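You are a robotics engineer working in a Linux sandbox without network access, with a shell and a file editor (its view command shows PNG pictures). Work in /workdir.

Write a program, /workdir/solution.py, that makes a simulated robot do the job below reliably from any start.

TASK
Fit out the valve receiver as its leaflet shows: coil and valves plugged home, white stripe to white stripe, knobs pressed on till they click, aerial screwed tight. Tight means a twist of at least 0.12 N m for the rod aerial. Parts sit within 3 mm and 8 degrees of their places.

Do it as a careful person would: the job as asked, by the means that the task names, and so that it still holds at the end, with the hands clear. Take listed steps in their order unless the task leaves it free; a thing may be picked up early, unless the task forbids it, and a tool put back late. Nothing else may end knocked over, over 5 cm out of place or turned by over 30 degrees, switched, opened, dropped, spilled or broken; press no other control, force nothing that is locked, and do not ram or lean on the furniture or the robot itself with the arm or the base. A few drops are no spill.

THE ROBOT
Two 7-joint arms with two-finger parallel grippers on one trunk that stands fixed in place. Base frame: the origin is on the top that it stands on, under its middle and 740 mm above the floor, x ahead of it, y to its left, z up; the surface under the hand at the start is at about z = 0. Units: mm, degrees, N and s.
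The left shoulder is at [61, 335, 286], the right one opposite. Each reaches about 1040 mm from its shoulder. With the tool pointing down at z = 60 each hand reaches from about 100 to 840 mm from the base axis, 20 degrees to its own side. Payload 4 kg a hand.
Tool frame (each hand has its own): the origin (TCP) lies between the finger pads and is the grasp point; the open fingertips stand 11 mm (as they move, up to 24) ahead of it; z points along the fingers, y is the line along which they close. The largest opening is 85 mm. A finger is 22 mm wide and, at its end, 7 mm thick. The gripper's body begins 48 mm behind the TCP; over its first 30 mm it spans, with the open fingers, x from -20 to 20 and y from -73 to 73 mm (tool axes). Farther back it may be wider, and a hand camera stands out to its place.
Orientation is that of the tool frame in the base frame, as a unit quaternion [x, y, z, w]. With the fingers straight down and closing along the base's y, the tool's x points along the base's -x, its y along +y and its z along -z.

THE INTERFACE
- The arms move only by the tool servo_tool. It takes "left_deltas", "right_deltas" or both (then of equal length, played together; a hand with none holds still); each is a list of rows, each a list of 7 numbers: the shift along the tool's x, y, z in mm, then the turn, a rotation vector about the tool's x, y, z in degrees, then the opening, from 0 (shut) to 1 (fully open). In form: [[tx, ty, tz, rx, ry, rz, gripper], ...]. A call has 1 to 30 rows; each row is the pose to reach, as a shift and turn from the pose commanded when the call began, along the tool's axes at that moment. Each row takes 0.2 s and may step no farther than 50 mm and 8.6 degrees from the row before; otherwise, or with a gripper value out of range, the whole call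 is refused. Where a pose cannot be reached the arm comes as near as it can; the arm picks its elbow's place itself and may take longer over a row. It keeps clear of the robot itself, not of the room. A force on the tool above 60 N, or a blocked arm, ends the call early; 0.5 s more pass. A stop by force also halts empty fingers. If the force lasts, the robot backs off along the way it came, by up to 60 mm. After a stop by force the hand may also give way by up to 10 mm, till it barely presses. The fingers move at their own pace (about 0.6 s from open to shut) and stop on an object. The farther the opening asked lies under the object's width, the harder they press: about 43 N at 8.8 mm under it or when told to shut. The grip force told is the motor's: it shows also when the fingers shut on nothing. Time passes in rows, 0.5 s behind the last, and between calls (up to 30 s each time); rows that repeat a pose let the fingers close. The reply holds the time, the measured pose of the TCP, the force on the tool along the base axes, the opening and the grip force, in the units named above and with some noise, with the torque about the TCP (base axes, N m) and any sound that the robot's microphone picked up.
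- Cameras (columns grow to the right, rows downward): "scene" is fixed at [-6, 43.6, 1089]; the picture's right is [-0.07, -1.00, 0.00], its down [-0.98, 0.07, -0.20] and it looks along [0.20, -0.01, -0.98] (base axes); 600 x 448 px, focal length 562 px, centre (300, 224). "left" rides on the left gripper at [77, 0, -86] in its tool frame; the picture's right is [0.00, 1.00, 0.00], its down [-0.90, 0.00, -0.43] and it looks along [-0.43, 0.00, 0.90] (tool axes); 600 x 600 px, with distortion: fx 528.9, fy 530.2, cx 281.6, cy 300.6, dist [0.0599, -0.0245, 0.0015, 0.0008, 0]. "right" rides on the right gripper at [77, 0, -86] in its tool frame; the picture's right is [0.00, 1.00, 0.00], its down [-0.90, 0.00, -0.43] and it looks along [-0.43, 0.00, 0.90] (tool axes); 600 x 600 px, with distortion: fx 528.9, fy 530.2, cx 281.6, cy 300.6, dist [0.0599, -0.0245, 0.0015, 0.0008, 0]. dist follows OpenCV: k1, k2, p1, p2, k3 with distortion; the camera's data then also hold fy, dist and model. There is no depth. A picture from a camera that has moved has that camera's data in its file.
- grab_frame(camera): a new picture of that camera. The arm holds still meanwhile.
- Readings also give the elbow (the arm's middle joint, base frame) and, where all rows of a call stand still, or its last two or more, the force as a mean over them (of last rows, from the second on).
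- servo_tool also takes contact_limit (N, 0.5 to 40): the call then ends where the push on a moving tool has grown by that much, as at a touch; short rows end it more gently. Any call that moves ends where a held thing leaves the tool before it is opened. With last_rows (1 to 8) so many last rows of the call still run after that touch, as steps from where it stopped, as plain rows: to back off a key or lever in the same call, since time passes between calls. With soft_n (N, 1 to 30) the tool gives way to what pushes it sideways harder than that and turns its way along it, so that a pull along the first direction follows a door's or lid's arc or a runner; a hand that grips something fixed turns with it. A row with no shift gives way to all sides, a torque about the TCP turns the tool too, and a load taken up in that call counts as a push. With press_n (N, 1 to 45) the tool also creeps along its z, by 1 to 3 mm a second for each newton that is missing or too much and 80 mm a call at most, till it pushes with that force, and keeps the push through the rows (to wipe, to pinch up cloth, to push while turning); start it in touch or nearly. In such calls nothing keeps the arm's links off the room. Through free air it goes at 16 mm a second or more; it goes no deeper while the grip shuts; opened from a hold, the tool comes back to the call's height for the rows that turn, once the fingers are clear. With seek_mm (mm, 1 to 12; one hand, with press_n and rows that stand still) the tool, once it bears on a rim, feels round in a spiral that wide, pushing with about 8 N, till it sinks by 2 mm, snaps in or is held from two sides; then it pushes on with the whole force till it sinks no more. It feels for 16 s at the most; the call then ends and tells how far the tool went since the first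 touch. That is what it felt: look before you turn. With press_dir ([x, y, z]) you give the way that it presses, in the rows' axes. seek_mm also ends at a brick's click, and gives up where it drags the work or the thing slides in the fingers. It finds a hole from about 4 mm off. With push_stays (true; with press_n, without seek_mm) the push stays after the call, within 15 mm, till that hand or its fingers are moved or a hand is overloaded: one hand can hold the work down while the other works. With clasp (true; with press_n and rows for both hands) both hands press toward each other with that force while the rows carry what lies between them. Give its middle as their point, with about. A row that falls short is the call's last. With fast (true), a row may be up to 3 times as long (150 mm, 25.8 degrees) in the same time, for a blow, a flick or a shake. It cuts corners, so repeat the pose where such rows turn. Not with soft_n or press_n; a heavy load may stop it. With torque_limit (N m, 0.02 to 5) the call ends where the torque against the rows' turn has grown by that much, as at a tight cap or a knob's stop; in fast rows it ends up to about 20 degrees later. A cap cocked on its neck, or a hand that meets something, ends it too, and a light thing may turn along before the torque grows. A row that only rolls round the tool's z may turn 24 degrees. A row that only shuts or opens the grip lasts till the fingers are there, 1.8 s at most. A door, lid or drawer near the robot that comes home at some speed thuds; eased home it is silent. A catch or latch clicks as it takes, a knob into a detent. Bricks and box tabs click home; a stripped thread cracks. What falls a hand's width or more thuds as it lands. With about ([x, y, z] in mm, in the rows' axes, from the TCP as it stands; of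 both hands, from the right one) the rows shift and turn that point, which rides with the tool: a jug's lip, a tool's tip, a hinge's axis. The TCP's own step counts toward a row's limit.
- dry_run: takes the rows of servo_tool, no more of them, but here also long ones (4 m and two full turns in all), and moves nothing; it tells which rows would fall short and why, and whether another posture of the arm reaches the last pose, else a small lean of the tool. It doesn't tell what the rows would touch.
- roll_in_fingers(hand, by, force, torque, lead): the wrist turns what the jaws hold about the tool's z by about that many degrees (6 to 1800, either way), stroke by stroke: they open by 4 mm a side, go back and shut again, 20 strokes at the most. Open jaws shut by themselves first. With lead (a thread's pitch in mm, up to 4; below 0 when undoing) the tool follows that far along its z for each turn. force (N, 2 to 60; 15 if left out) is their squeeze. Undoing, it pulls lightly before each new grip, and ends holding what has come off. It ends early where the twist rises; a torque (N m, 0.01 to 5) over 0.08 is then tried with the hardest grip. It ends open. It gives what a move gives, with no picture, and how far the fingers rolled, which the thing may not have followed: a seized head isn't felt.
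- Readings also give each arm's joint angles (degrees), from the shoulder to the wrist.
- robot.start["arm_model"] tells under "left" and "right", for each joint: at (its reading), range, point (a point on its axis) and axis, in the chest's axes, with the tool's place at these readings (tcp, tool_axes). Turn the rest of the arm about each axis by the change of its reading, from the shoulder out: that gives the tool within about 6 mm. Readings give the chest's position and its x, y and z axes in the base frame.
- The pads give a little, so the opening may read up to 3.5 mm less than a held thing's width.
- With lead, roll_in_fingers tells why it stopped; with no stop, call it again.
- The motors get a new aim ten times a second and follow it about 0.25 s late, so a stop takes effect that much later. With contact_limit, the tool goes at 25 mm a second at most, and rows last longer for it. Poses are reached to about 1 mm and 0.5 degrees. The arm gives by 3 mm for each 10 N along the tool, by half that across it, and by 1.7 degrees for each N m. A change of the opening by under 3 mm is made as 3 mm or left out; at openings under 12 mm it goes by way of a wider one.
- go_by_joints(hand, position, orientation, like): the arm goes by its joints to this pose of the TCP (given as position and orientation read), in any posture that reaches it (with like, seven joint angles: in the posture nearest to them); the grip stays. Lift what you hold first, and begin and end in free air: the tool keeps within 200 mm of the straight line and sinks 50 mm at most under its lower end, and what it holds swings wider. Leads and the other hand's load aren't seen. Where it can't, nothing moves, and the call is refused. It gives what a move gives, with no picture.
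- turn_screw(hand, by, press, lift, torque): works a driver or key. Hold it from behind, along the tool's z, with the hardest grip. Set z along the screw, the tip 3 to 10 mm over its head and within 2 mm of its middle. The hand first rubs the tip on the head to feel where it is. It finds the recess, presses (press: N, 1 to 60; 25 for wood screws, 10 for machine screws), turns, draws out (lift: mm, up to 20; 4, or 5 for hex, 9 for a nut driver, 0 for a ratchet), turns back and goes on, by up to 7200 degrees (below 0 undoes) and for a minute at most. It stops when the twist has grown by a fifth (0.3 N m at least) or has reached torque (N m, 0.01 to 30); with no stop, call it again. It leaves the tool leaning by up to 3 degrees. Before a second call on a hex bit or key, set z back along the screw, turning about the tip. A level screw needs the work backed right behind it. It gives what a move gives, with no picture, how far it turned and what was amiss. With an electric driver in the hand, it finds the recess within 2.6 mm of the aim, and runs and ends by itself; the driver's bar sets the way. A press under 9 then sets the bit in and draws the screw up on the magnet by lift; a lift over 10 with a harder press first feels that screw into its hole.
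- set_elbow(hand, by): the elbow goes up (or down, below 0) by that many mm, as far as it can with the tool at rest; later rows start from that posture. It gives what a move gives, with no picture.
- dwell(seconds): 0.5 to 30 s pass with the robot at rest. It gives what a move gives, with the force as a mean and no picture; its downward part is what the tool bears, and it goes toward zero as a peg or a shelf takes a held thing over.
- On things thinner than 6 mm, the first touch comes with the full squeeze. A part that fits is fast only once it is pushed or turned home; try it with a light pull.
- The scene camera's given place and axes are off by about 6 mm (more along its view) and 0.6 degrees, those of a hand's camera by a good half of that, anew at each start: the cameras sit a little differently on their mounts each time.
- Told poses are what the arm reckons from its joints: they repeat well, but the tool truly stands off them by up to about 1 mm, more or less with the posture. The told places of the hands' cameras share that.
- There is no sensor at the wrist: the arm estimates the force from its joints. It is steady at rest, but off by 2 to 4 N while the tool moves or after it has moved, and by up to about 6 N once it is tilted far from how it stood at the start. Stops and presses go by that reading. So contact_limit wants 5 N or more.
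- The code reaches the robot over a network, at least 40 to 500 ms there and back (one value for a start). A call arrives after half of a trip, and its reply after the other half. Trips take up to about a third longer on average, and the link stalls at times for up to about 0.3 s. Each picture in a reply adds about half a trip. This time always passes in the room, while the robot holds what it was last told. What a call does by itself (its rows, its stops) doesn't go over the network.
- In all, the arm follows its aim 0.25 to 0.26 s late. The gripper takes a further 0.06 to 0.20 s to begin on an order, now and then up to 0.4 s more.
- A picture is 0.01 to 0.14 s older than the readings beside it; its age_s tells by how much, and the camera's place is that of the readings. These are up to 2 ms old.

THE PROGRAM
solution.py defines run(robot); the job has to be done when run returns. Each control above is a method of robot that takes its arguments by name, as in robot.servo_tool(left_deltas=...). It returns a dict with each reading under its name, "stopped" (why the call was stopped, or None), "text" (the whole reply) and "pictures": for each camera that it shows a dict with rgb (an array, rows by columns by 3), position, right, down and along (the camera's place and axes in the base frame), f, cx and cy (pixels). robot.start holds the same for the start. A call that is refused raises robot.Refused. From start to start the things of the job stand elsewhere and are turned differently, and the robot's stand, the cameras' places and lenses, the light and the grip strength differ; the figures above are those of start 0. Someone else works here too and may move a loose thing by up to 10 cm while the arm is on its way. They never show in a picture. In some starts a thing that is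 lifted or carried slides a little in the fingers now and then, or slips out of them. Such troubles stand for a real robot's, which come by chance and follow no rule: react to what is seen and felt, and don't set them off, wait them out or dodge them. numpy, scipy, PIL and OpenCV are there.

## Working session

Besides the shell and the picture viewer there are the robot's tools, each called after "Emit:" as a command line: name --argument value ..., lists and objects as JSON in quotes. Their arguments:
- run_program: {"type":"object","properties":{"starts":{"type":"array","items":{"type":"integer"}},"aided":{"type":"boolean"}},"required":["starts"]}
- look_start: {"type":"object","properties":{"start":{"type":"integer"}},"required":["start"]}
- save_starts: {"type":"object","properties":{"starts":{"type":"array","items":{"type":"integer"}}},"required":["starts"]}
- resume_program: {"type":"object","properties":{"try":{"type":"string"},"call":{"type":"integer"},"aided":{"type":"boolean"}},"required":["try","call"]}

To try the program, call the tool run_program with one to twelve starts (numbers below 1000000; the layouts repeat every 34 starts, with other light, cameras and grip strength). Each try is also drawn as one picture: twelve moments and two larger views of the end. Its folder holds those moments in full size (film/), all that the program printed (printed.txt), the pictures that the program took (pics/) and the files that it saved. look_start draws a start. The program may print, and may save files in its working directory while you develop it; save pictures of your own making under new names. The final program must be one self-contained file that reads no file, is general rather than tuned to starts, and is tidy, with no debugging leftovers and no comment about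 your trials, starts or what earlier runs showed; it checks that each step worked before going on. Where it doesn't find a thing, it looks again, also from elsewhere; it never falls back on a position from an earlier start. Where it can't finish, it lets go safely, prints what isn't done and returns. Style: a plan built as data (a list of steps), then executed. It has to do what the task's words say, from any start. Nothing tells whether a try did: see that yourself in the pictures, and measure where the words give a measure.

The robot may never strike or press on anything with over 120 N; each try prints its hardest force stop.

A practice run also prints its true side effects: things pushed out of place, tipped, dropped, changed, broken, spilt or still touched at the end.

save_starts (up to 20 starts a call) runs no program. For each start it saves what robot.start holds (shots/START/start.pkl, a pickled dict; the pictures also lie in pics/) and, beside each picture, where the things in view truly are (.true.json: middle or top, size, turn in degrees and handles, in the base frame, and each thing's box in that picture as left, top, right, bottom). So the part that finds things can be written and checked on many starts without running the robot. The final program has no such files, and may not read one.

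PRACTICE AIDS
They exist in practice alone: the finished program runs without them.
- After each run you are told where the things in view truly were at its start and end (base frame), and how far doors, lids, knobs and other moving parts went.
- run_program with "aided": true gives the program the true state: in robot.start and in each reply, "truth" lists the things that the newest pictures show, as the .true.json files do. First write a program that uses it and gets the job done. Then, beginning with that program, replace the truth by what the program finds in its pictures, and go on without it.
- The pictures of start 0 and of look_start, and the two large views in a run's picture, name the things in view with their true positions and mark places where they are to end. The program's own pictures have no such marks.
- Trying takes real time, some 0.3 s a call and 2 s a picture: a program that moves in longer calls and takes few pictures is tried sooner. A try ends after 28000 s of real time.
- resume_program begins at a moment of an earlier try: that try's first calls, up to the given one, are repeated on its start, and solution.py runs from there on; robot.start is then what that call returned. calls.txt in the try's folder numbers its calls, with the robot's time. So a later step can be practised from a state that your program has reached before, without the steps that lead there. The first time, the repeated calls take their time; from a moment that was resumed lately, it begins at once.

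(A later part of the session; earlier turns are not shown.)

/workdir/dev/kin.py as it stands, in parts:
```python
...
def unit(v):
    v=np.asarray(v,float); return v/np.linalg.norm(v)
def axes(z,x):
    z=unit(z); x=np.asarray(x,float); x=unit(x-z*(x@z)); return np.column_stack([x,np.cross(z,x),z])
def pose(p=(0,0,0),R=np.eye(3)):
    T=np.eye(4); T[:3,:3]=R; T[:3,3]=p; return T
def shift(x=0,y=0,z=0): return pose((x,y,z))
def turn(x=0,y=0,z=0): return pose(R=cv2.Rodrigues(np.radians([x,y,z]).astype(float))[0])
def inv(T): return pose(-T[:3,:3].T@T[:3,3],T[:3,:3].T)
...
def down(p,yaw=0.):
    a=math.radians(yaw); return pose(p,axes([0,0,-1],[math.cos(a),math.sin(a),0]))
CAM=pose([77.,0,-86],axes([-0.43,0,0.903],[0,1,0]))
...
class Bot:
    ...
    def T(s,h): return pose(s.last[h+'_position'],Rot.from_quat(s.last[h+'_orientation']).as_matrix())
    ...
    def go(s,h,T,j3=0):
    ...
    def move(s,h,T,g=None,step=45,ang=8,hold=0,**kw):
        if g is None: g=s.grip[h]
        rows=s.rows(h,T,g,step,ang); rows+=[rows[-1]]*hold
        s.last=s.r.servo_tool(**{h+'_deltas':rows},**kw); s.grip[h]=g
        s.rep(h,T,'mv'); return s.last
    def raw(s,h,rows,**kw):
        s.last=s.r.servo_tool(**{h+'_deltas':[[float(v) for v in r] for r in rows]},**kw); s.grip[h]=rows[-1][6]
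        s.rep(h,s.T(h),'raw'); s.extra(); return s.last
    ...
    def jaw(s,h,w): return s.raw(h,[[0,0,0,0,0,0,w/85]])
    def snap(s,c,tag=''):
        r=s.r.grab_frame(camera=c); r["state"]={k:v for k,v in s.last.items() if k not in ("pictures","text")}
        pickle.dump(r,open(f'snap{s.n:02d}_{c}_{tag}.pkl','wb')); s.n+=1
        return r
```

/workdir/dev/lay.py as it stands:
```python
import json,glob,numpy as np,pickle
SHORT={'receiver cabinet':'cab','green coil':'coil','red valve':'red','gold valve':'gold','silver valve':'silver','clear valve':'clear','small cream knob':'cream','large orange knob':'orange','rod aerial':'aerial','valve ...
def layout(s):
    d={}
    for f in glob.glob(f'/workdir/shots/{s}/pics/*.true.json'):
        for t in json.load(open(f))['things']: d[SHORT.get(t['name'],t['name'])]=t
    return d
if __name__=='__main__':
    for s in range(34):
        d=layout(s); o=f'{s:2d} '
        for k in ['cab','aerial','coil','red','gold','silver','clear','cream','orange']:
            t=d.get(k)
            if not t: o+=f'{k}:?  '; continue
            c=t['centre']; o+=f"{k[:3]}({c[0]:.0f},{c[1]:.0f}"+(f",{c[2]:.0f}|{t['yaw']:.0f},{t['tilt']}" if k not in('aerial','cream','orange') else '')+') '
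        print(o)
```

Emit:
resume_program --try "011_start4" --call 38 --aided true

```text
start 4: the program ran to its end; ended at 326 s after 89 calls; force stops 0; side effects: none; picture: runs/013_start4/film.png
truly, at the start (base frame, mm): receiver cabinet middle [328.0, -68.0, 49.0], turned -93.0 degrees; green coil middle [442.0, -110.0, 25.0], turned 3.0 degrees; red valve middle [206.0, 26.0, 24.0], turned -160.0 degrees; gold valve middle [230.0, -374.0, 24.0], turned 89.0 degrees; silver valve middle [455.0, 211.0, 26.0], turned 45.0 degrees; clear valve middle [331.0, 300.0, 26.0], turned 28.0 degrees; small cream knob middle [416.0, 266.0, 19.0], turned -67.0 degrees; large orange knob middle [393.0, -395.0, 19.0], turned 22.0 degrees; rod aerial middle [224.0, -307.0, 88.0], turned 87.0 degrees; valve receiver leaflet middle [639.0, -85.0, 133.0], turned -87.0 degrees; beige work board middle [318.0, -68.0, 17.0], turned -93.0 degrees
truly, at the end (base frame, mm): receiver cabinet middle [328.0, -68.0, 49.0], turned -94.0 degrees; green coil middle [444.0, -110.0, 25.0], turned 2.0 degrees; red valve middle [203.0, 25.0, 24.0], turned -160.0 degrees; gold valve middle [230.0, -370.0, 24.0], turned 91.0 degrees; silver valve middle [455.0, 212.0, 26.0], turned 45.0 degrees; clear valve middle [331.0, 300.0, 26.0], turned 28.0 degrees; small cream knob middle [416.0, 266.0, 19.0], turned -67.0 degrees; large orange knob middle [393.0, -394.0, 19.0], turned 22.0 degrees; rod aerial middle [280.0, -189.0, 142.0], turned 99.0 degrees; beige work board middle [318.0, -67.0, 17.0], turned -93.0 degrees; valve receiver leaflet middle [639.0, -85.0, 133.0], turned -87.0 degrees
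, 1.5] [0.12, 0.28, 0.11] -49.4 17.3 0.1  []
shut [-0.5  0.  98.1] [0.5, 0.6, 1.5] [0.14, 0.29, 0.09] -49.4 6.7 42.1 [(-48.0, 142.0)] []
grip+ [-0.4  0.  98. ] [0.5, -0.2, 0.6] [0.12, 0.29, 0.0] -59.7 6.7 41.6 [(-63.0, 142.0)] []
grip+ [-0.   0.1 98. ] [1.2, -0.3, 0.2] [-0.06, 0.37, -0.17] -69.0 6.7 41.2 [(-78.0, 142.0)] []
grip+ [-0.   0.  97.7] [1.4, 0.5, 1.2] [-0.06, 0.17, 0.02] -78.8 6.7 41.4 [(-93.0, 142.0)] []
grip+ [ 0.2 -0.1 97.7] [0.9, -2.2, -2.7] [-0.04, 0.29, -0.04] -88.7 6.7 41.6 [(-108.0, 142.0)] []
grip+ [ 0.4 -0.2 97.6] [0.3, -1.9, -3.1] [-0.2, 0.11, -0.07] -98.1 6.7 41.4 [(-123.0, 142.0)] []
grip+ [ 0.7 -0.3 97.7] [0.9, -2.2, -3.3] [-0.29, 0.22, -0.05] -109.0 6.7 41.5 [(-137.0, 142.0)] []
grip+ [ 0.8 -0.6 97.6] [0.3, -2.2, -2.6] [-0.08, 0.22, 0.01] -120.3 6.7 41.5 [(-153.0, 142.0)] []
grip+ [ 1.  -0.8 97.5] [-2.0, -2.4, -3.9] [-0.21, 0.22, 0.02] -132.2 6.7 41.0 [(-167.0, 142.0)] []
grip+ [ 1.2 -1.3 97.6] [-1.1, -0.7, -6.2] [-0.28, 0.4, 0.02] -145.9 6.7 41.7 [(178.0, 142.0)] []
grip+ [ 1.1 -1.6 97.5] [-2.0, -4.2, 0.8] [-0.26, 0.49, 0.14] -159.8 6.7 41.4 [(163.0, 142.0)] []
open [ 1.1 -1.7 96.1] [0.7, 0.2, 0.9] [-0.06, 0.2, 0.04] -160.2 17.3 0.0 [(163.0, 142.0)] []
free+ [-0.2  0.  98.1] [0.9, 0.2, -0.1] [-0.03, 0.1, 0.01] -50.4 17.3 0.0  []
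shut [-0.6 -0.2 97.9] [-0.1, 1.5, -0.2] [0.02, 0.17, 0.02] -50.4 7.0 40.9 [(163.0, 142.0)] []
grip+ [-0.4 -0.1 97.8] [0.3, 0.5, 0.2] [-0.13, 0.04, -0.05] -59.9 7.0 41.0 [(148.0, 142.0)] []
grip+ [-0.2 -0.1 97.8] [0.9, 0.2, 1.6] [-0.13, -0.01, -0.09] -69.8 7.0 41.3 [(133.0, 142.0)] []
grip+ [-0.  -0.2 97.7] [1.2, -0.1, 0.1] [0.14, 0.12, 0.11] -79.8 7.0 41.4 [(118.0, 142.0)] []
grip+ [ 0.1 -0.2 97.7] [2.1, -2.6, -1.7] [-0.03, 0.31, 0.01] -89.3 7.0 41.4 [(105.0, 142.0)] []
grip+ [ 0.5 -0.1 97.5] [0.7, -3.6, -2.0] [0.08, 0.26, 0.17] -98.4 7.0 41.1 [(99.0, 142.0)] []
grip+ [ 0.8 -0.3 97.4] [0.9, -2.8, -3.0] [-0.04, 0.17, 0.16] -109.7 6.7 41.3 [(99.0, 142.0)] []
grip+ [ 1.  -0.5 97.2] [0.8, -2.5, -3.3] [-0.16, -0.03, 0.15] -120.6 6.7 41.7 [(99.0, 142.0)] []
grip+ [ 1.1 -0.7 97. ] [-2.4, -1.4, -3.2] [-0.04, 0.02, 0.1] -132.8 7.0 41.8 [(99.0, 142.0)] []
grip+ [ 0.9 -1.1 96.9] [-2.4, -3.7, -0.8] [-0.11, 0.01, 0.21] -145.7 7.0 41.2 [(99.0, 142.0)] []
grip+ [ 0.5 -1.3 97. ] [-1.6, -2.2, -0.8] [-0.13, 0.0, 0.26] -158.9 7.0 41.4 [(99.0, 142.0)] []
open [ 0.9 -1.6 96. ] [0.8, -0.2, 1.5] [-0.01, 0.01, 0.11] -159.2 17.3 0.1 [(99.0, 142.0)] []
free+ [-0.   0.1 98. ] [0.9, 0.4, 1.3] [-0.14, 0.08, -0.03] -50.2 17.3 0.0  []
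```

```bash
cd /workdir && head -24 runs/013_start4/printed.txt
```

```text
at [-0.1 -0.2 98. ] [1.7, -0.8, 0.0] [0.22, 0.28, 0.02] -74.6 16.6 0.0 [(102.0, 143.0)] []
free+ [-0.  -0.2 97.8] [0.6, -0.1, -0.3] [-0.08, 0.17, -0.02] -89.2 16.6 0.0  []
free+ [-0.6 -0.2 98.2] [0.2, 0.3, 0.7] [-0.08, 0.14, 0.01] -103.4 16.6 0.0  []
free+ [-0.6 -0.2 98. ] [0.9, 0.2, 0.7] [0.01, 0.23, 0.06] -118.4 16.6 0.1  []
free- [-0.3 -0.1 98.1] [0.9, 0.7, 0.5] [-0.22, 0.19, -0.11] -103.5 16.6 0.0  []
free- [-0.5 -0.3 98. ] [1.5, -0.5, 0.0] [-0.06, 0.18, -0.08] -88.8 16.6 0.0  []
free- [-0.2  0.2 98. ] [0.6, -0.5, 0.4] [0.01, -0.01, -0.04] -73.8 16.6 0.1  []
free+ [-0.2  0.7 98.2] [1.7, -0.4, 0.0] [-0.05, 0.31, -0.01] -18.5 16.6 0.0  []
shut [-0.7  0.1 98. ] [0.4, 1.2, 0.4] [0.04, 0.43, 0.0] -18.5 6.7 41.6 [(102.0, 143.0)] []
grip+ [-0.4  0.2 98. ] [0.8, -0.1, 0.9] [-0.01, 0.12, 0.1] -30.1 6.7 41.6 [(87.0, 143.0)] []
grip+ [-0.1  0.2 98. ] [1.3, -0.9, 0.8] [0.01, 0.22, 0.02] -42.6 6.7 41.5 [(72.0, 143.0)] []
grip+ [ 0.4  0.3 97.9] [0.5, -0.7, 0.9] [0.04, 0.24, -0.02] -55.2 6.7 41.8 [(57.0, 143.0)] []
grip+ [ 0.8  0.3 97.7] [1.1, -1.8, 1.1] [0.0, 0.04, 0.14] -68.8 6.7 41.5 [(42.0, 142.0)] []
grip+ [ 1.2  0.1 97.6] [1.0, -2.6, 1.4] [-0.13, 0.23, 0.1] -82.3 6.7 41.1 [(27.0, 142.0)] []
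grip+ [ 1.3 -0.2 97.8] [0.3, -5.2, -0.2] [0.02, 0.14, 0.12] -96.2 6.7 41.7 [(12.0, 142.0)] []
grip+ [ 1.5 -0.7 97.7] [0.9, -5.8, 1.3] [0.36, 0.14, 0.01] -110.6 6.7 42.2 [(-3.0, 142.0)] []
grip+ [ 1.6 -1.  97.6] [-1.1, -3.6, 0.4] [-0.06, 0.52, -0.08] -124.4 6.7 41.1 [(-18.0, 142.0)] []
grip+ [ 1.6 -1.4 97.5] [-3.7, -5.0, 1.0] [0.37, -0.14, 0.05] -138.8 6.7 41.6 [(-33.0, 142.0)] []
grip+ [ 1.5 -1.9 97.5] [-2.4, -1.8, -0.6] [-0.04, 0.34, 0.04] -153.2 6.7 41.8 [(-48.0, 142.0)] []
open [ 1.4 -1.9 97.5] [1.3, 0.5, -0.6] [0.07, 0.12, 0.01] -153.2 17.3 0.1 [(-48.0, 142.0)] []
free+ [-0.3  0.1 98. ] [1.4, -0.6, 1.5] [0.12, 0.28, 0.11] -49.4 17.3 0.1  []
shut [-0.5  0.  98.1] [0.5, 0.6, 1.5] [0.14, 0.29, 0.09] -49.4 6.7 42.1 [(-48.0, 142.0)] []
grip+ [-0.4  0.  98. ] [0.5, -0.2, 0.6] [0.12, 0.29, 0.0] -59.7 6.7 41.6 [(-63.0, 142.0)] []
grip+ [-0.   0.1 98. ] [1.2, -0.3, 0.2] [-0.06, 0.37, -0.17] -69.0 6.7 41.2 [(-78.0, 142.0)] []
```

```bash
cd /workdir && tail -3 runs/013_start4/calls.txt; cat > dev/e9.py <<'E'
C=np.array([[-0.05942468088707357, 0.9982325037965645, 0.0007587262426632265, 328.79682481769106], [-0.9982314919480672, -0.05942581307105387, 0.0015688288562458982, -68.52887065603532], [0.0016111438810672521, -0.0006641572750450167, 0.9999984815541013, 88.01303684212722], [0.0, 0.0, 0.0, 1.0]])
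def run(robot):
    b=Bot(robot); h='right'
    S=C@shift(124,-41,-9)
    def rel(tag='',look=False):
        E=inv(S)@b.T(h); y=''
        if look: y=[(t['yaw'],t['centre'][2]) for t in robot.grab_frame(camera='left')['truth'] if 'aerial' in t['name']]
        print(tag,np.round(E[:3,3],1),b.last[h+'_ft_torque'][2],b.last[h+'_joint angles'][6],b.last[h+'_grip_width'],b.last[h+'_gripper_force'],y,[l[:300] for l in b.last['text'].split('\n') if not l.startswith(('left','right','chest','t:'))])
    b.rep=lambda *a:None; b.extra=lambda:None
    def tw(a,g,n=5,**k): b.raw(h,[[0,0,0,0,0,a*(i+1)/n,g] for i in range(n)],**k)
    def avg(tag,g,n=12):
        v=[]
        for i in range(n): b.last=robot.dwell(seconds=0.5); v.append(b.last[h+'_ft_torque'][2])
        print('   avg',tag,np.round(np.mean(v),3),np.round(np.std(v),3),v)
    def at(s):
        V=down(S[:3,3]+[0,0,s],30)
        b.move(h,V,g=0.25,hold=1); b.move(h,V,hold=1)
    at(98); tw(30,.25); avg('free',.25); print(b.last['text'])
    for lim in (0.06,0.1,0.14):
        at(98); tw(60,.25,n=20,torque_limit=lim); rel(f'free {lim}')
    at(98); b.jaw(h,0); tw(30,0); avg('rod',0); rel('rod',True)
    for lim in (0.1,0.14,0.18):
        b.jaw(h,21); at(98); b.jaw(h,0); tw(60,0,n=20,torque_limit=lim); rel(f'rod {lim}',True)
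    b.jaw(h,21); at(98)
    b.last=robot.roll_in_fingers(hand=h,by=180,force=60,torque=0.13,lead=1.0); rel('roll rod',True)
    at(116); b.jaw(h,0); rel('ball',True); b.snap(h); tw(30,0); avg('ball',0); rel('ball',True)
    for k in range(3): tw(30,0); rel('ball',True)
    avg('ball',0)
    b.jaw(h,21); at(116)
    b.last=robot.roll_in_fingers(hand=h,by=180,force=60,torque=0.16,lead=1.0); rel('roll ball',True)
E
cat dev/kin.py dev/e9.py > solution.py
```

```text
125 320.5 s grab_frame
126 324.0 s servo_tool
127 326.2 s servo_tool
```

Emit:
resume_program --try "013_start4" --call 127 --aided true

```text
start 4: the program ran to its end; ended at 483 s after 106 calls; force stops 0; side effects: none; picture: runs/014_start4/film.png
truly, at the start (base frame, mm): receiver cabinet middle [328.0, -68.0, 49.0], turned -93.0 degrees; green coil middle [442.0, -110.0, 25.0], turned 3.0 degrees; red valve middle [206.0, 26.0, 24.0], turned -160.0 degrees; gold valve middle [230.0, -374.0, 24.0], turned 89.0 degrees; silver valve middle [455.0, 211.0, 26.0], turned 45.0 degrees; clear valve middle [331.0, 300.0, 26.0], turned 28.0 degrees; small cream knob middle [416.0, 266.0, 19.0], turned -67.0 degrees; large orange knob middle [393.0, -395.0, 19.0], turned 22.0 degrees; rod aerial middle [224.0, -307.0, 88.0], turned 87.0 degrees; valve receiver leaflet middle [639.0, -85.0, 133.0], turned -87.0 degrees; beige work board middle [318.0, -68.0, 17.0], turned -93.0 degrees
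truly, at the end (base frame, mm): receiver cabinet middle [319.0, -58.0, 49.0], turned -97.0 degrees; green coil middle [446.0, -109.0, 25.0], turned 2.0 degrees; red valve middle [202.0, 25.0, 24.0], turned -160.0 degrees; gold valve middle [230.0, -368.0, 24.0], turned 92.0 degrees; silver valve middle [455.0, 212.0, 26.0], turned 45.0 degrees; clear valve middle [331.0, 300.0, 26.0], turned 28.0 degrees; small cream knob middle [416.0, 266.0, 19.0], turned -67.0 degrees; large orange knob middle [393.0, -394.0, 19.0], turned 22.0 degrees; rod aerial middle [265.0, -177.0, 142.0], turned 99.0 degrees; beige work board middle [318.0, -67.0, 17.0], turned -93.0 degrees; valve receiver leaflet middle [639.0, -85.0, 133.0], turned -87.0 degrees
39, 0.178]
left_force: [1.1, 1.5, 1.1]
left_mean force: [1.13, 1.48, 1.14]
left_ft_torque: [0.19, 0.34, -0.05]
left_grip_width: 85.1
left_gripper_force: 0.0
left_joint angles: [38.2, 23.1, -1.9, 110.6, -49.1, 42.7, -77.0]
left_elbow: [193.1, 231.9, 673.1]
right_position: [280.7, -190.4, 177.2]
right_orientation: [1.0, 0.002, 0.004, -0.004]
right_force: [1.9, -0.2, 0.1]
right_mean force: [1.93, -0.04, 0.06]
right_ft_torque: [-0.08, 0.33, 0.05]
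right_grip_width: 21.1
right_gripper_force: 0.1
right_joint angles: [-33.8, 27.0, -86.6, 128.1, 33.9, 54.7, -73.2]
right_elbow: [208.0, -443.1, 664.0]
chest position: [0.2, -0.0, 285.6]
chest axes: [[1.0, 0.0, 0.0], [0.0, 1.0, 0.0], [0.0, 0.0, 1.0]]
free 0.06 [ 0.8  0.3 97.7] -0.04 -92.7 21.1 0.0  []
free 0.1 [-0.4 -0.4 97.9] 0.07 -57.6 21.1 0.1  ['stopped in row 3 (right hand): the torque grew by the amount asked; the commanded pose is now the measured one']
free 0.14 [ 0.3  0.2 97.9] 0.01 -93.1 21.1 0.0  []
   avg rod 0.008 0.009 [0.03, 0.02, 0.01, 0.01, 0.01, 0.01, 0.0, 0.0, 0.0, 0.0, 0.01, 0.0]
rod [-0.3 -0.1 97.1] 0.0 -74.2 6.7 41.3 [(99.0, 142.0)] []
rod 0.1 [-0.5 -0.4 97.3] -0.18 -54.4 7.0 41.2 [(99.0, 142.0)] ['stopped in row 2 (right hand): the torque grew by the amount asked; the commanded pose is now the measured one']
rod 0.14 [ 0.  -1.2 98. ] -0.27 -54.3 7.0 41.1 [(99.0, 142.0)] ['stopped in row 2 (right hand): the torque grew by the amount asked; the commanded pose is now the measured one']
rod 0.18 [-0.5 -0.5 97.6] -0.12 -53.3 7.0 41.0 [(99.0, 142.0)] ['stopped in row 2 (right hand): the torque grew by the amount asked; the commanded pose is now the measured one']
roll rod [-0.6 -0.3 97.6] 0.11 -52.6 13.4 0.0 [(102.0, 142.0)] ['fingers rolled: 0.0', 'strokes: 2', 'stopped: the twist at the wrist rose to the torque asked for']
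ball [ -0.6  -0.2 116.3] -0.06 -50.9 9.3 41.2 [(102.0, 142.0)] []
   avg ball -0.051 0.01 [-0.03, -0.04, -0.04, -0.04, -0.05, -0.05, -0.06, -0.06, -0.06, -0.06, -0.06, -0.06]
ball [ -0.2   0.6 116. ] -0.06 -69.8 9.3 42.3 [(102.0, 142.0)] []
ball [  0.6   0.7 115.9] 0.07 -87.7 9.3 41.8 [(102.0, 142.0)] []
ball [ 9.000e-01 -1.000e-01  1.158e+02] 0.08 -108.5 9.3 42.1 [(102.0, 142.0)] []
ball [  0.7  -0.7 115.4] 0.06 -133.3 9.3 41.4 [(102.0, 142.0)] []
   avg ball 0.023 0.019 [0.06, 0.05, 0.04, 0.04, 0.03, 0.02, 0.01, 0.01, 0.01, 0.01, 0.0, 0.0]
roll ball [  4.8  -3.5 117.4] -0.1 -2.0 0.0 33.9 [(99.0, 142.0)] ['fingers rolled: 140.0', 'strokes: 2', 'stopped: the grip shut on nothing']
```

```bash
cd /workdir && head -3 runs/014_start4/printed.txt; cat > dev/e9.py <<'E'
C=np.array([[-0.05942468088707357, 0.9982325037965645, 0.0007587262426632265, 328.79682481769106], [-0.9982314919480672, -0.05942581307105387, 0.0015688288562458982, -68.52887065603532], [0.0016111438810672521, -0.0006641572750450167, 0.9999984815541013, 88.01303684212722], [0.0, 0.0, 0.0, 1.0]])
def run(robot):
    b=Bot(robot); h='right'
    S=C@shift(124,-41,-9)
    def yaw():
        t=robot.grab_frame(camera='left')['truth']
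        return [x['yaw'] for x in t if 'aerial' in x['name']][0]-[x['yaw'] for x in t if 'cabinet' in x['name']][0]
    b.rep=lambda *a:None; b.extra=lambda:None
    def tw(a,g,n=5,hold=0,**k):
        b.raw(h,[[0,0,0,0,0,a*min(1,(i+1)/n),g] for i in range(n+hold)],**k); return 'stopped in' in b.last['text']
    def at(s):
        V=down(S[:3,3]+[0,0,s],40)
        b.move(h,V,g=0.25,hold=1); b.move(h,V,hold=1)
    tz=lambda:b.last[h+'_ft_torque'][2]
    for lim in (0.15,0.2,0.25,0.3):
        at(98); o=[]
        for k in range(5): o.append((int(tw(12,.25,4,torque_limit=lim)),tz()))
        print('free',lim,o); o=[]
        at(98)
        for k in range(5):
            b.jaw(h,0); s=tw(12,0,4,torque_limit=lim); a=tz(); b.jaw(h,15); o.append((int(s),a,tz()))
        print('rod',lim,o,yaw())
    for n in (2,5,20):
        at(98); o=[]
        for k in range(5):
            b.jaw(h,0); a0=tz(); tw(12,0,n); a=tz(); b.jaw(h,15); o.append((a0,a,tz()))
        print('plain',n,o,yaw())
E
cat dev/kin.py dev/e9.py > solution.py
```

```text
   avg free 0.058 0.004 [0.06, 0.06, 0.06, 0.06, 0.06, 0.06, 0.06, 0.06, 0.06, 0.05, 0.06, 0.05]
t: 342.9
left_position: [310.6, -89.9, 201.7]
```

Emit:
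resume_program --try "013_start4" --call 127 --aided true

```text
start 4: the program ran to its end; ended at 539 s after 154 calls; force stops 0; side effects: none; picture: runs/015_start4/film.png
truly, at the start (base frame, mm): receiver cabinet middle [328.0, -68.0, 49.0], turned -93.0 degrees; green coil middle [442.0, -110.0, 25.0], turned 3.0 degrees; red valve middle [206.0, 26.0, 24.0], turned -160.0 degrees; gold valve middle [230.0, -374.0, 24.0], turned 89.0 degrees; silver valve middle [455.0, 211.0, 26.0], turned 45.0 degrees; clear valve middle [331.0, 300.0, 26.0], turned 28.0 degrees; small cream knob middle [416.0, 266.0, 19.0], turned -67.0 degrees; large orange knob middle [393.0, -395.0, 19.0], turned 22.0 degrees; rod aerial middle [224.0, -307.0, 88.0], turned 87.0 degrees; valve receiver leaflet middle [639.0, -85.0, 133.0], turned -87.0 degrees; beige work board middle [318.0, -68.0, 17.0], turned -93.0 degrees
truly, at the end (base frame, mm): receiver cabinet middle [328.0, -68.0, 49.0], turned -94.0 degrees; red valve middle [201.0, 24.0, 24.0], turned -160.0 degrees; gold valve middle [230.0, -368.0, 24.0], turned 92.0 degrees; silver valve middle [455.0, 211.0, 26.0], turned 45.0 degrees; clear valve middle [331.0, 300.0, 26.0], turned 28.0 degrees; small cream knob middle [416.0, 266.0, 19.0], turned -67.0 degrees; large orange knob middle [393.0, -394.0, 19.0], turned 22.0 degrees; rod aerial middle [280.0, -189.0, 142.0], turned 99.0 degrees; beige work board middle [318.0, -67.0, 17.0], turned -93.0 degrees; valve receiver leaflet middle [639.0, -85.0, 133.0], turned -87.0 degrees
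free 0.15 [(0, -0.02), (0, -0.02), (0, -0.05), (0, -0.03), (0, -0.03)]
rod 0.15 [(1, -0.38, -0.18), (1, -0.27, -0.08), (1, -0.24, -0.05), (1, -0.14, -0.03), (1, -0.23, -0.1)] 193.0
free 0.2 [(0, -0.06), (0, -0.07), (0, -0.09), (0, -0.02), (0, 0.09)]
rod 0.2 [(1, -0.12, 0.03), (1, -0.07, 0.07), (1, -0.12, 0.01), (1, -0.19, -0.03), (1, -0.24, -0.04)] 195.0
free 0.25 [(0, -0.15), (0, -0.1), (0, 0.01), (0, -0.09), (0, -0.04)]
rod 0.25 [(1, -0.09, 0.01), (0, 0.12, 0.0), (1, -0.14, 0.0), (1, -0.19, -0.04), (0, -0.01, -0.14)] 193.0
free 0.3 [(0, -0.1), (0, 0.13), (0, -0.03), (0, 0.04), (0, 0.03)]
rod 0.3 [(1, -0.11, 0.03), (0, 0.13, -0.01), (1, 0.0, 0.07), (0, 0.07, -0.02), (0, 0.11, -0.09)] 193.0
plain 2 [(-0.14, 0.21, -0.05), (-0.05, 0.26, 0.0), (-0.01, 0.17, -0.02), (-0.02, 0.2, 0.02), (0.0, 0.04, -0.1)] 193.0
plain 5 [(0.06, 0.26, 0.08), (0.09, 0.12, 0.0), (0.01, 0.11, -0.08), (-0.08, 0.18, 0.01), (0.0, 0.13, -0.22)] 193.0
plain 20 [(0.03, 0.26, 0.07), (0.11, 0.1, -0.05), (-0.04, 0.07, -0.03), (0.03, 0.23, 0.01), (0.0, 0.13, -0.09)] 193.0
```

```bash
cd /workdir && ls runs/007_start4 runs/005_start4 runs/004_start4 | head -80; python - <<'E'
import sys; sys.path.insert(0,'dev')
from lay import *
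for s in range(34):
    d=layout(s); b=d['board']; l=d.get('leaf'); a=d['aerial']
    y=np.radians(b['yaw']+90); R=np.array([[np.cos(y),-np.sin(y)],[np.sin(y),np.cos(y)]])
    rel=lambda t:np.round((np.array(t['centre'][:2])-b['centre'][:2])@R)
    print(s,b['centre'][:2],b['yaw'],'leaf',rel(l),l['yaw']-b['yaw'],l['size'],'aer',rel(a),'cab',rel(d['cab']))
E
```

```text
runs/004_start4:
calls.txt
film
film.png
pics
printed.txt
snap00_right_leaf.pkl
snap01_right_leaf.pkl
snap02_right_leaf.pkl
snap03_right_leaf.pkl
snap04_right_leaf.pkl
snap05_right_cab.pkl
snap06_right_cab.pkl
snap07_right_cab.pkl
snap08_right_cab.pkl
snap09_right_gree.pkl
snap10_right_gold.pkl
snap11_right_larg.pkl
snap12_right_rod .pkl
snap13_left_silv.pkl
snap14_left_clea.pkl
snap15_left_smal.pkl
snap16_left_red .pkl
solution.py

runs/005_start4:
calls.txt
film
film.png
pics
printed.txt
snap00_right_cal.pkl
snap01_right_cal.pkl
snap02_right_cal.pkl
snap03_right_cal.pkl
snap04_right_cal.pkl
snap05_right_cal.pkl
snap06_right_cal.pkl
snap07_right_cal.pkl
snap08_right_cal.pkl
snap09_right_cal.pkl
snap10_right_cal.pkl
snap11_right_cal.pkl
snap12_right_cal.pkl
snap13_left_cal.pkl
snap14_left_cal.pkl
snap15_left_cal.pkl
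snap16_left_cal.pkl
snap17_left_cal.pkl
snap18_left_cal.pkl
snap19_left_cal.pkl
snap20_left_cal.pkl
snap21_left_cal.pkl
snap22_left_cal.pkl
snap23_left_cal.pkl
snap24_left_cal.pkl
snap25_left_cal.pkl
snap26_right_grip.pkl
snap27_left_grip.pkl
snap28_scene_grip.pkl
snap29_right_grip.pkl
snap30_right_grip.pkl
snap31_right_grip.pkl
snap32_right_grip.pkl
snap33_right_grip.pkl
snap34_left_grip.pkl
snap35_scene_grip.pkl
solution.py

runs/007_start4:
calls.txt
film
film.png
pics
printed.txt
snap00_left_pre.pkl
snap01_left_at.pkl
snap02_left_held.pkl
snap03_left_lift.pkl
snap04_left_hand.pkl
0 [311.0, -36.0] -90.0 leaf [280. -15.] 1.0 [420.0, 193.0, 265.0] aer [ -80. -245.] cab [-72. -80.]
1 [311.0, 14.0] -90.0 leaf [277. -49.] 0.0 [420.0, 193.0, 265.0] aer [ -80. -245.] cab [-17.  28.]
2 [361.0, -86.0] -90.0 leaf [276. -14.] 0.0 [420.0, 193.0, 265.0] aer [ -80. -245.] cab [-88.  32.]
3 [361.0, 14.0] -90.0 leaf [286.  13.] 0.0 [420.0, 193.0, 265.0] aer [ -80. -245.] cab [-95.  50.]
4 [318.0, -68.0] -93.0 leaf [321.  -0.] 6.0 [420.0, 193.0, 265.0] aer [ -81. -244.] cab [10.  1.]
5 [311.0, -36.0] -90.0 leaf [288.  -9.] 0.0 [420.0, 193.0, 265.0] aer [ -80. -245.] cab [-77. -28.]
6 [361.0, -86.0] -90.0 leaf [283. -19.] -1.0 [420.0, 193.0, 265.0] aer [ -80. -245.] cab [-78.  41.]
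7 [361.0, 14.0] -90.0 leaf [282.  91.] 1.0 [420.0, 193.0, 265.0] aer [ -80. -245.] cab [-76.  35.]
8 [361.0, -86.0] -90.0 leaf [282.   0.] -1.0 [420.0, 193.0, 265.0] aer [ -80. -245.] cab [-55. 104.]
9 [361.0, -86.0] -90.0 leaf [279.  -7.] 1.0 [420.0, 193.0, 265.0] aer [ -80. -245.] cab [-1. -1.]
10 [361.0, -136.0] -90.0 leaf [278. -80.] 0.0 [420.0, 193.0, 265.0] aer [ -80. -245.] cab [-65.  28.]
11 [361.0, 14.0] -90.0 leaf [287.  -1.] 0.0 [420.0, 193.0, 265.0] aer [ -80. -245.] cab [-45.  15.]
12 [311.0, -92.0] -89.0 leaf [280. -37.] -1.0 [420.0, 193.0, 265.0] aer [ -79. -245.] cab [-81.  13.]
13 [311.0, -36.0] -90.0 leaf [276. -14.] 0.0 [420.0, 193.0, 265.0] aer [ -80. -245.] cab [-22.  -5.]
14 [361.0, -86.0] -90.0 leaf [276. -14.] 0.0 [420.0, 193.0, 265.0] aer [ -80. -245.] cab [-41.  37.]
15 [355.0, -86.0] -89.0 leaf [287.  -6.] 0.0 [420.0, 193.0, 265.0] aer [ -81. -245.] cab [-72.   0.]
16 [361.0, -86.0] -90.0 leaf [284.  -4.] 0.0 [420.0, 193.0, 265.0] aer [ -80. -245.] cab [-29.  35.]
17 [311.0, 14.0] -90.0 leaf [281.  32.] 1.0 [420.0, 193.0, 265.0] aer [ -80. -245.] cab [10.  0.]
18 [361.0, -36.0] -90.0 leaf [276. -14.] 0.0 [420.0, 193.0, 265.0] aer [ -80. -245.] cab [-46. -27.]
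19 [352.0, -103.0] -90.0 leaf [285.   3.] 0.0 [420.0, 193.0, 265.0] aer [ -82. -244.] cab [10.  0.]
20 [341.0, -83.0] -92.0 leaf [296.  -7.] 2.0 [420.0, 193.0, 265.0] aer [ -78. -246.] cab [10.  0.]
21 [295.0, -81.0] -89.0 leaf [297.   6.] -1.0 [420.0, 193.0, 265.0] aer [ -80. -246.] cab [10. -0.]
22 [311.0, -36.0] -90.0 leaf [276. -14.] 0.0 [420.0, 193.0, 265.0] aer [ -80. -245.] cab [-47.  10.]
23 [311.0, -36.0] -90.0 leaf [278. -15.] -1.0 [420.0, 193.0, 265.0] aer [ -80. -245.] cab [ -76. -101.]
24 [361.0, -86.0] -90.0 leaf [284.   1.] -1.0 [420.0, 193.0, 265.0] aer [ -80. -245.] cab [-74.  -3.]
25 [361.0, -36.0] -90.0 leaf [283.  11.] 0.0 [420.0, 193.0, 265.0] aer [ -80. -245.] cab [-83.  40.]
26 [361.0, -86.0] -90.0 leaf [282. -15.] 2.0 [420.0, 193.0, 265.0] aer [ -80. -245.] cab [-63. -15.]
27 [302.0, -85.0] -90.0 leaf [285. -15.] 0.0 [420.0, 193.0, 265.0] aer [ -78. -246.] cab [-9. 43.]
28 [361.0, 14.0] -90.0 leaf [280.  28.] 1.0 [420.0, 193.0, 265.0] aer [ -80. -245.] cab [10.  0.]
29 [353.0, -5.0] -91.0 leaf [284.  10.] 1.0 [420.0, 193.0, 265.0] aer [ -79. -245.] cab [62.  2.]
30 [344.0, -81.0] -88.0 leaf [298. -33.] -3.0 [420.0, 193.0, 265.0] aer [ -82. -244.] cab [-30. -91.]
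31 [311.0, -86.0] -90.0 leaf [276. -14.] 0.0 [420.0, 193.0, 265.0] aer [ -80. -245.] cab [-49.  47.]
32 [361.0, -86.0] -90.0 leaf [279.  -5.] 0.0 [420.0, 193.0, 265.0] aer [ -80. -245.] cab [-44.  41.]
33 [333.0, -136.0] -87.0 leaf [314.  16.] -3.0 [420.0, 193.0, 265.0] aer [ -82. -245.] cab [55. 10.]
```

View /workdir/runs/011_start4/film.png

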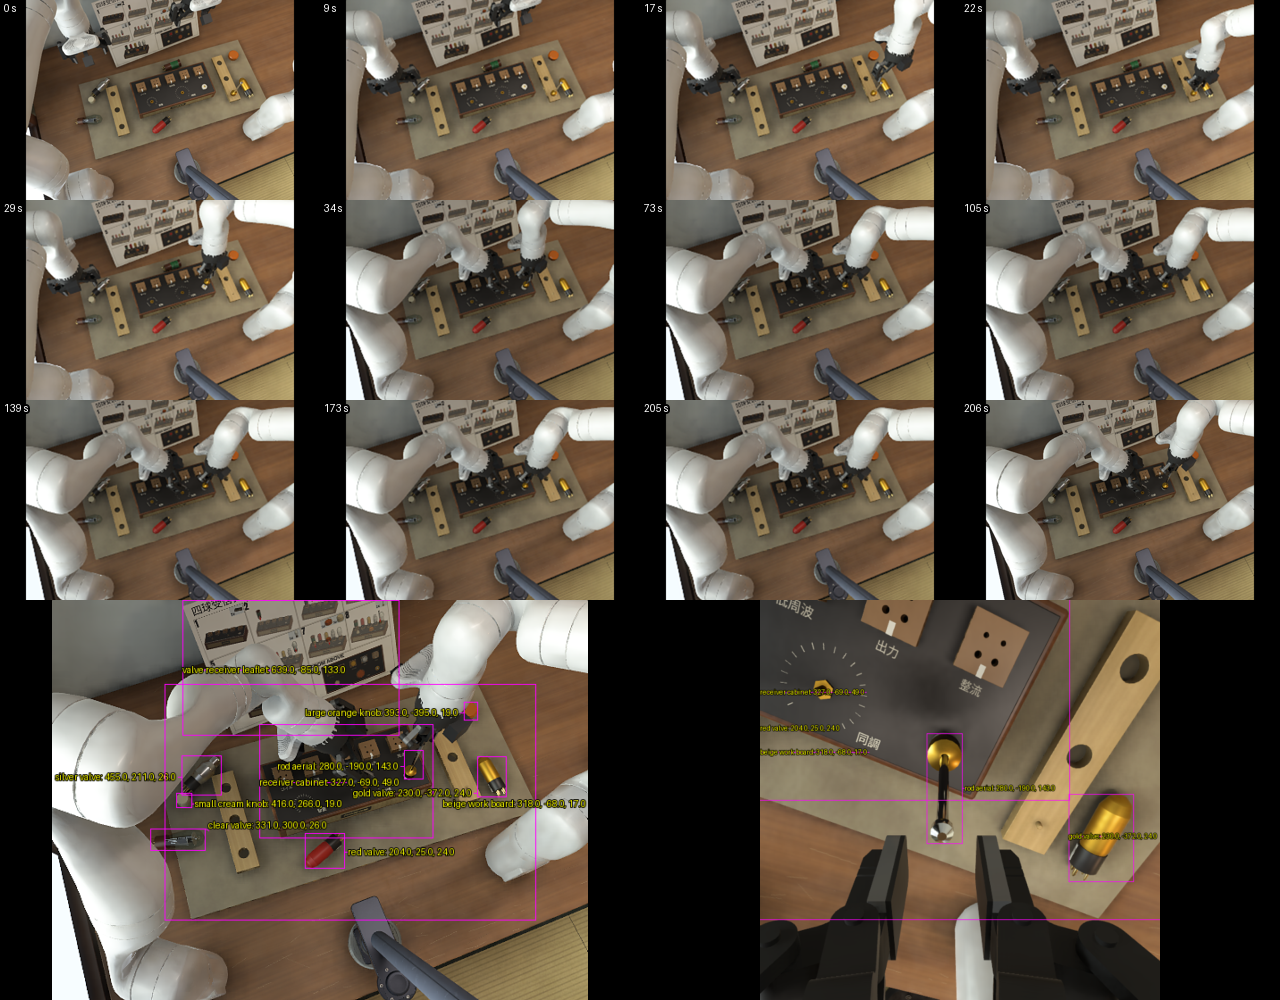

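```bash
cd /workdir && cat > dev/e10.py <<'E'
def look(t,d,dist,up):
    d=unit(d); Cm=pose(np.array(t)-d*dist,axes(d,np.cross(-np.array(up),d))); return Cm@inv(CAM)
def run(robot):
    b=Bot(robot); b.rep=lambda *a:None
    cab=[t for t in robot.start['truth'] if 'cabinet' in t['name']][0]
    mid=(pose(cab['centre'])@turn(z=cab['yaw'])@[0,10,0,1])[:3]
    S=lambda y:look([340,y,0],[0,0,-1],500,[1,0,0])
    def cal(h):
        sh=np.array([60,335 if h=='left' else -335]); out=math.degrees(math.atan2(mid[1]-sh[1],mid[0]-sh[0]))
        for a in (110,0,-110):
            b.go(h,down([mid[0],mid[1],250],out+a)); b.snap(h,'cal')
    b.go('left',S(310)); b.go('right',S(-200)); b.snap('right','sur'); b.snap('left','sur')
    cal('right')
    b.go('right',S(-450)); b.snap('right','sur')
    b.go('left',S(50)); b.snap('left','sur')
    cal('left')
E
cat dev/kin.py dev/e10.py > solution.py
```

```text
(no output)
```

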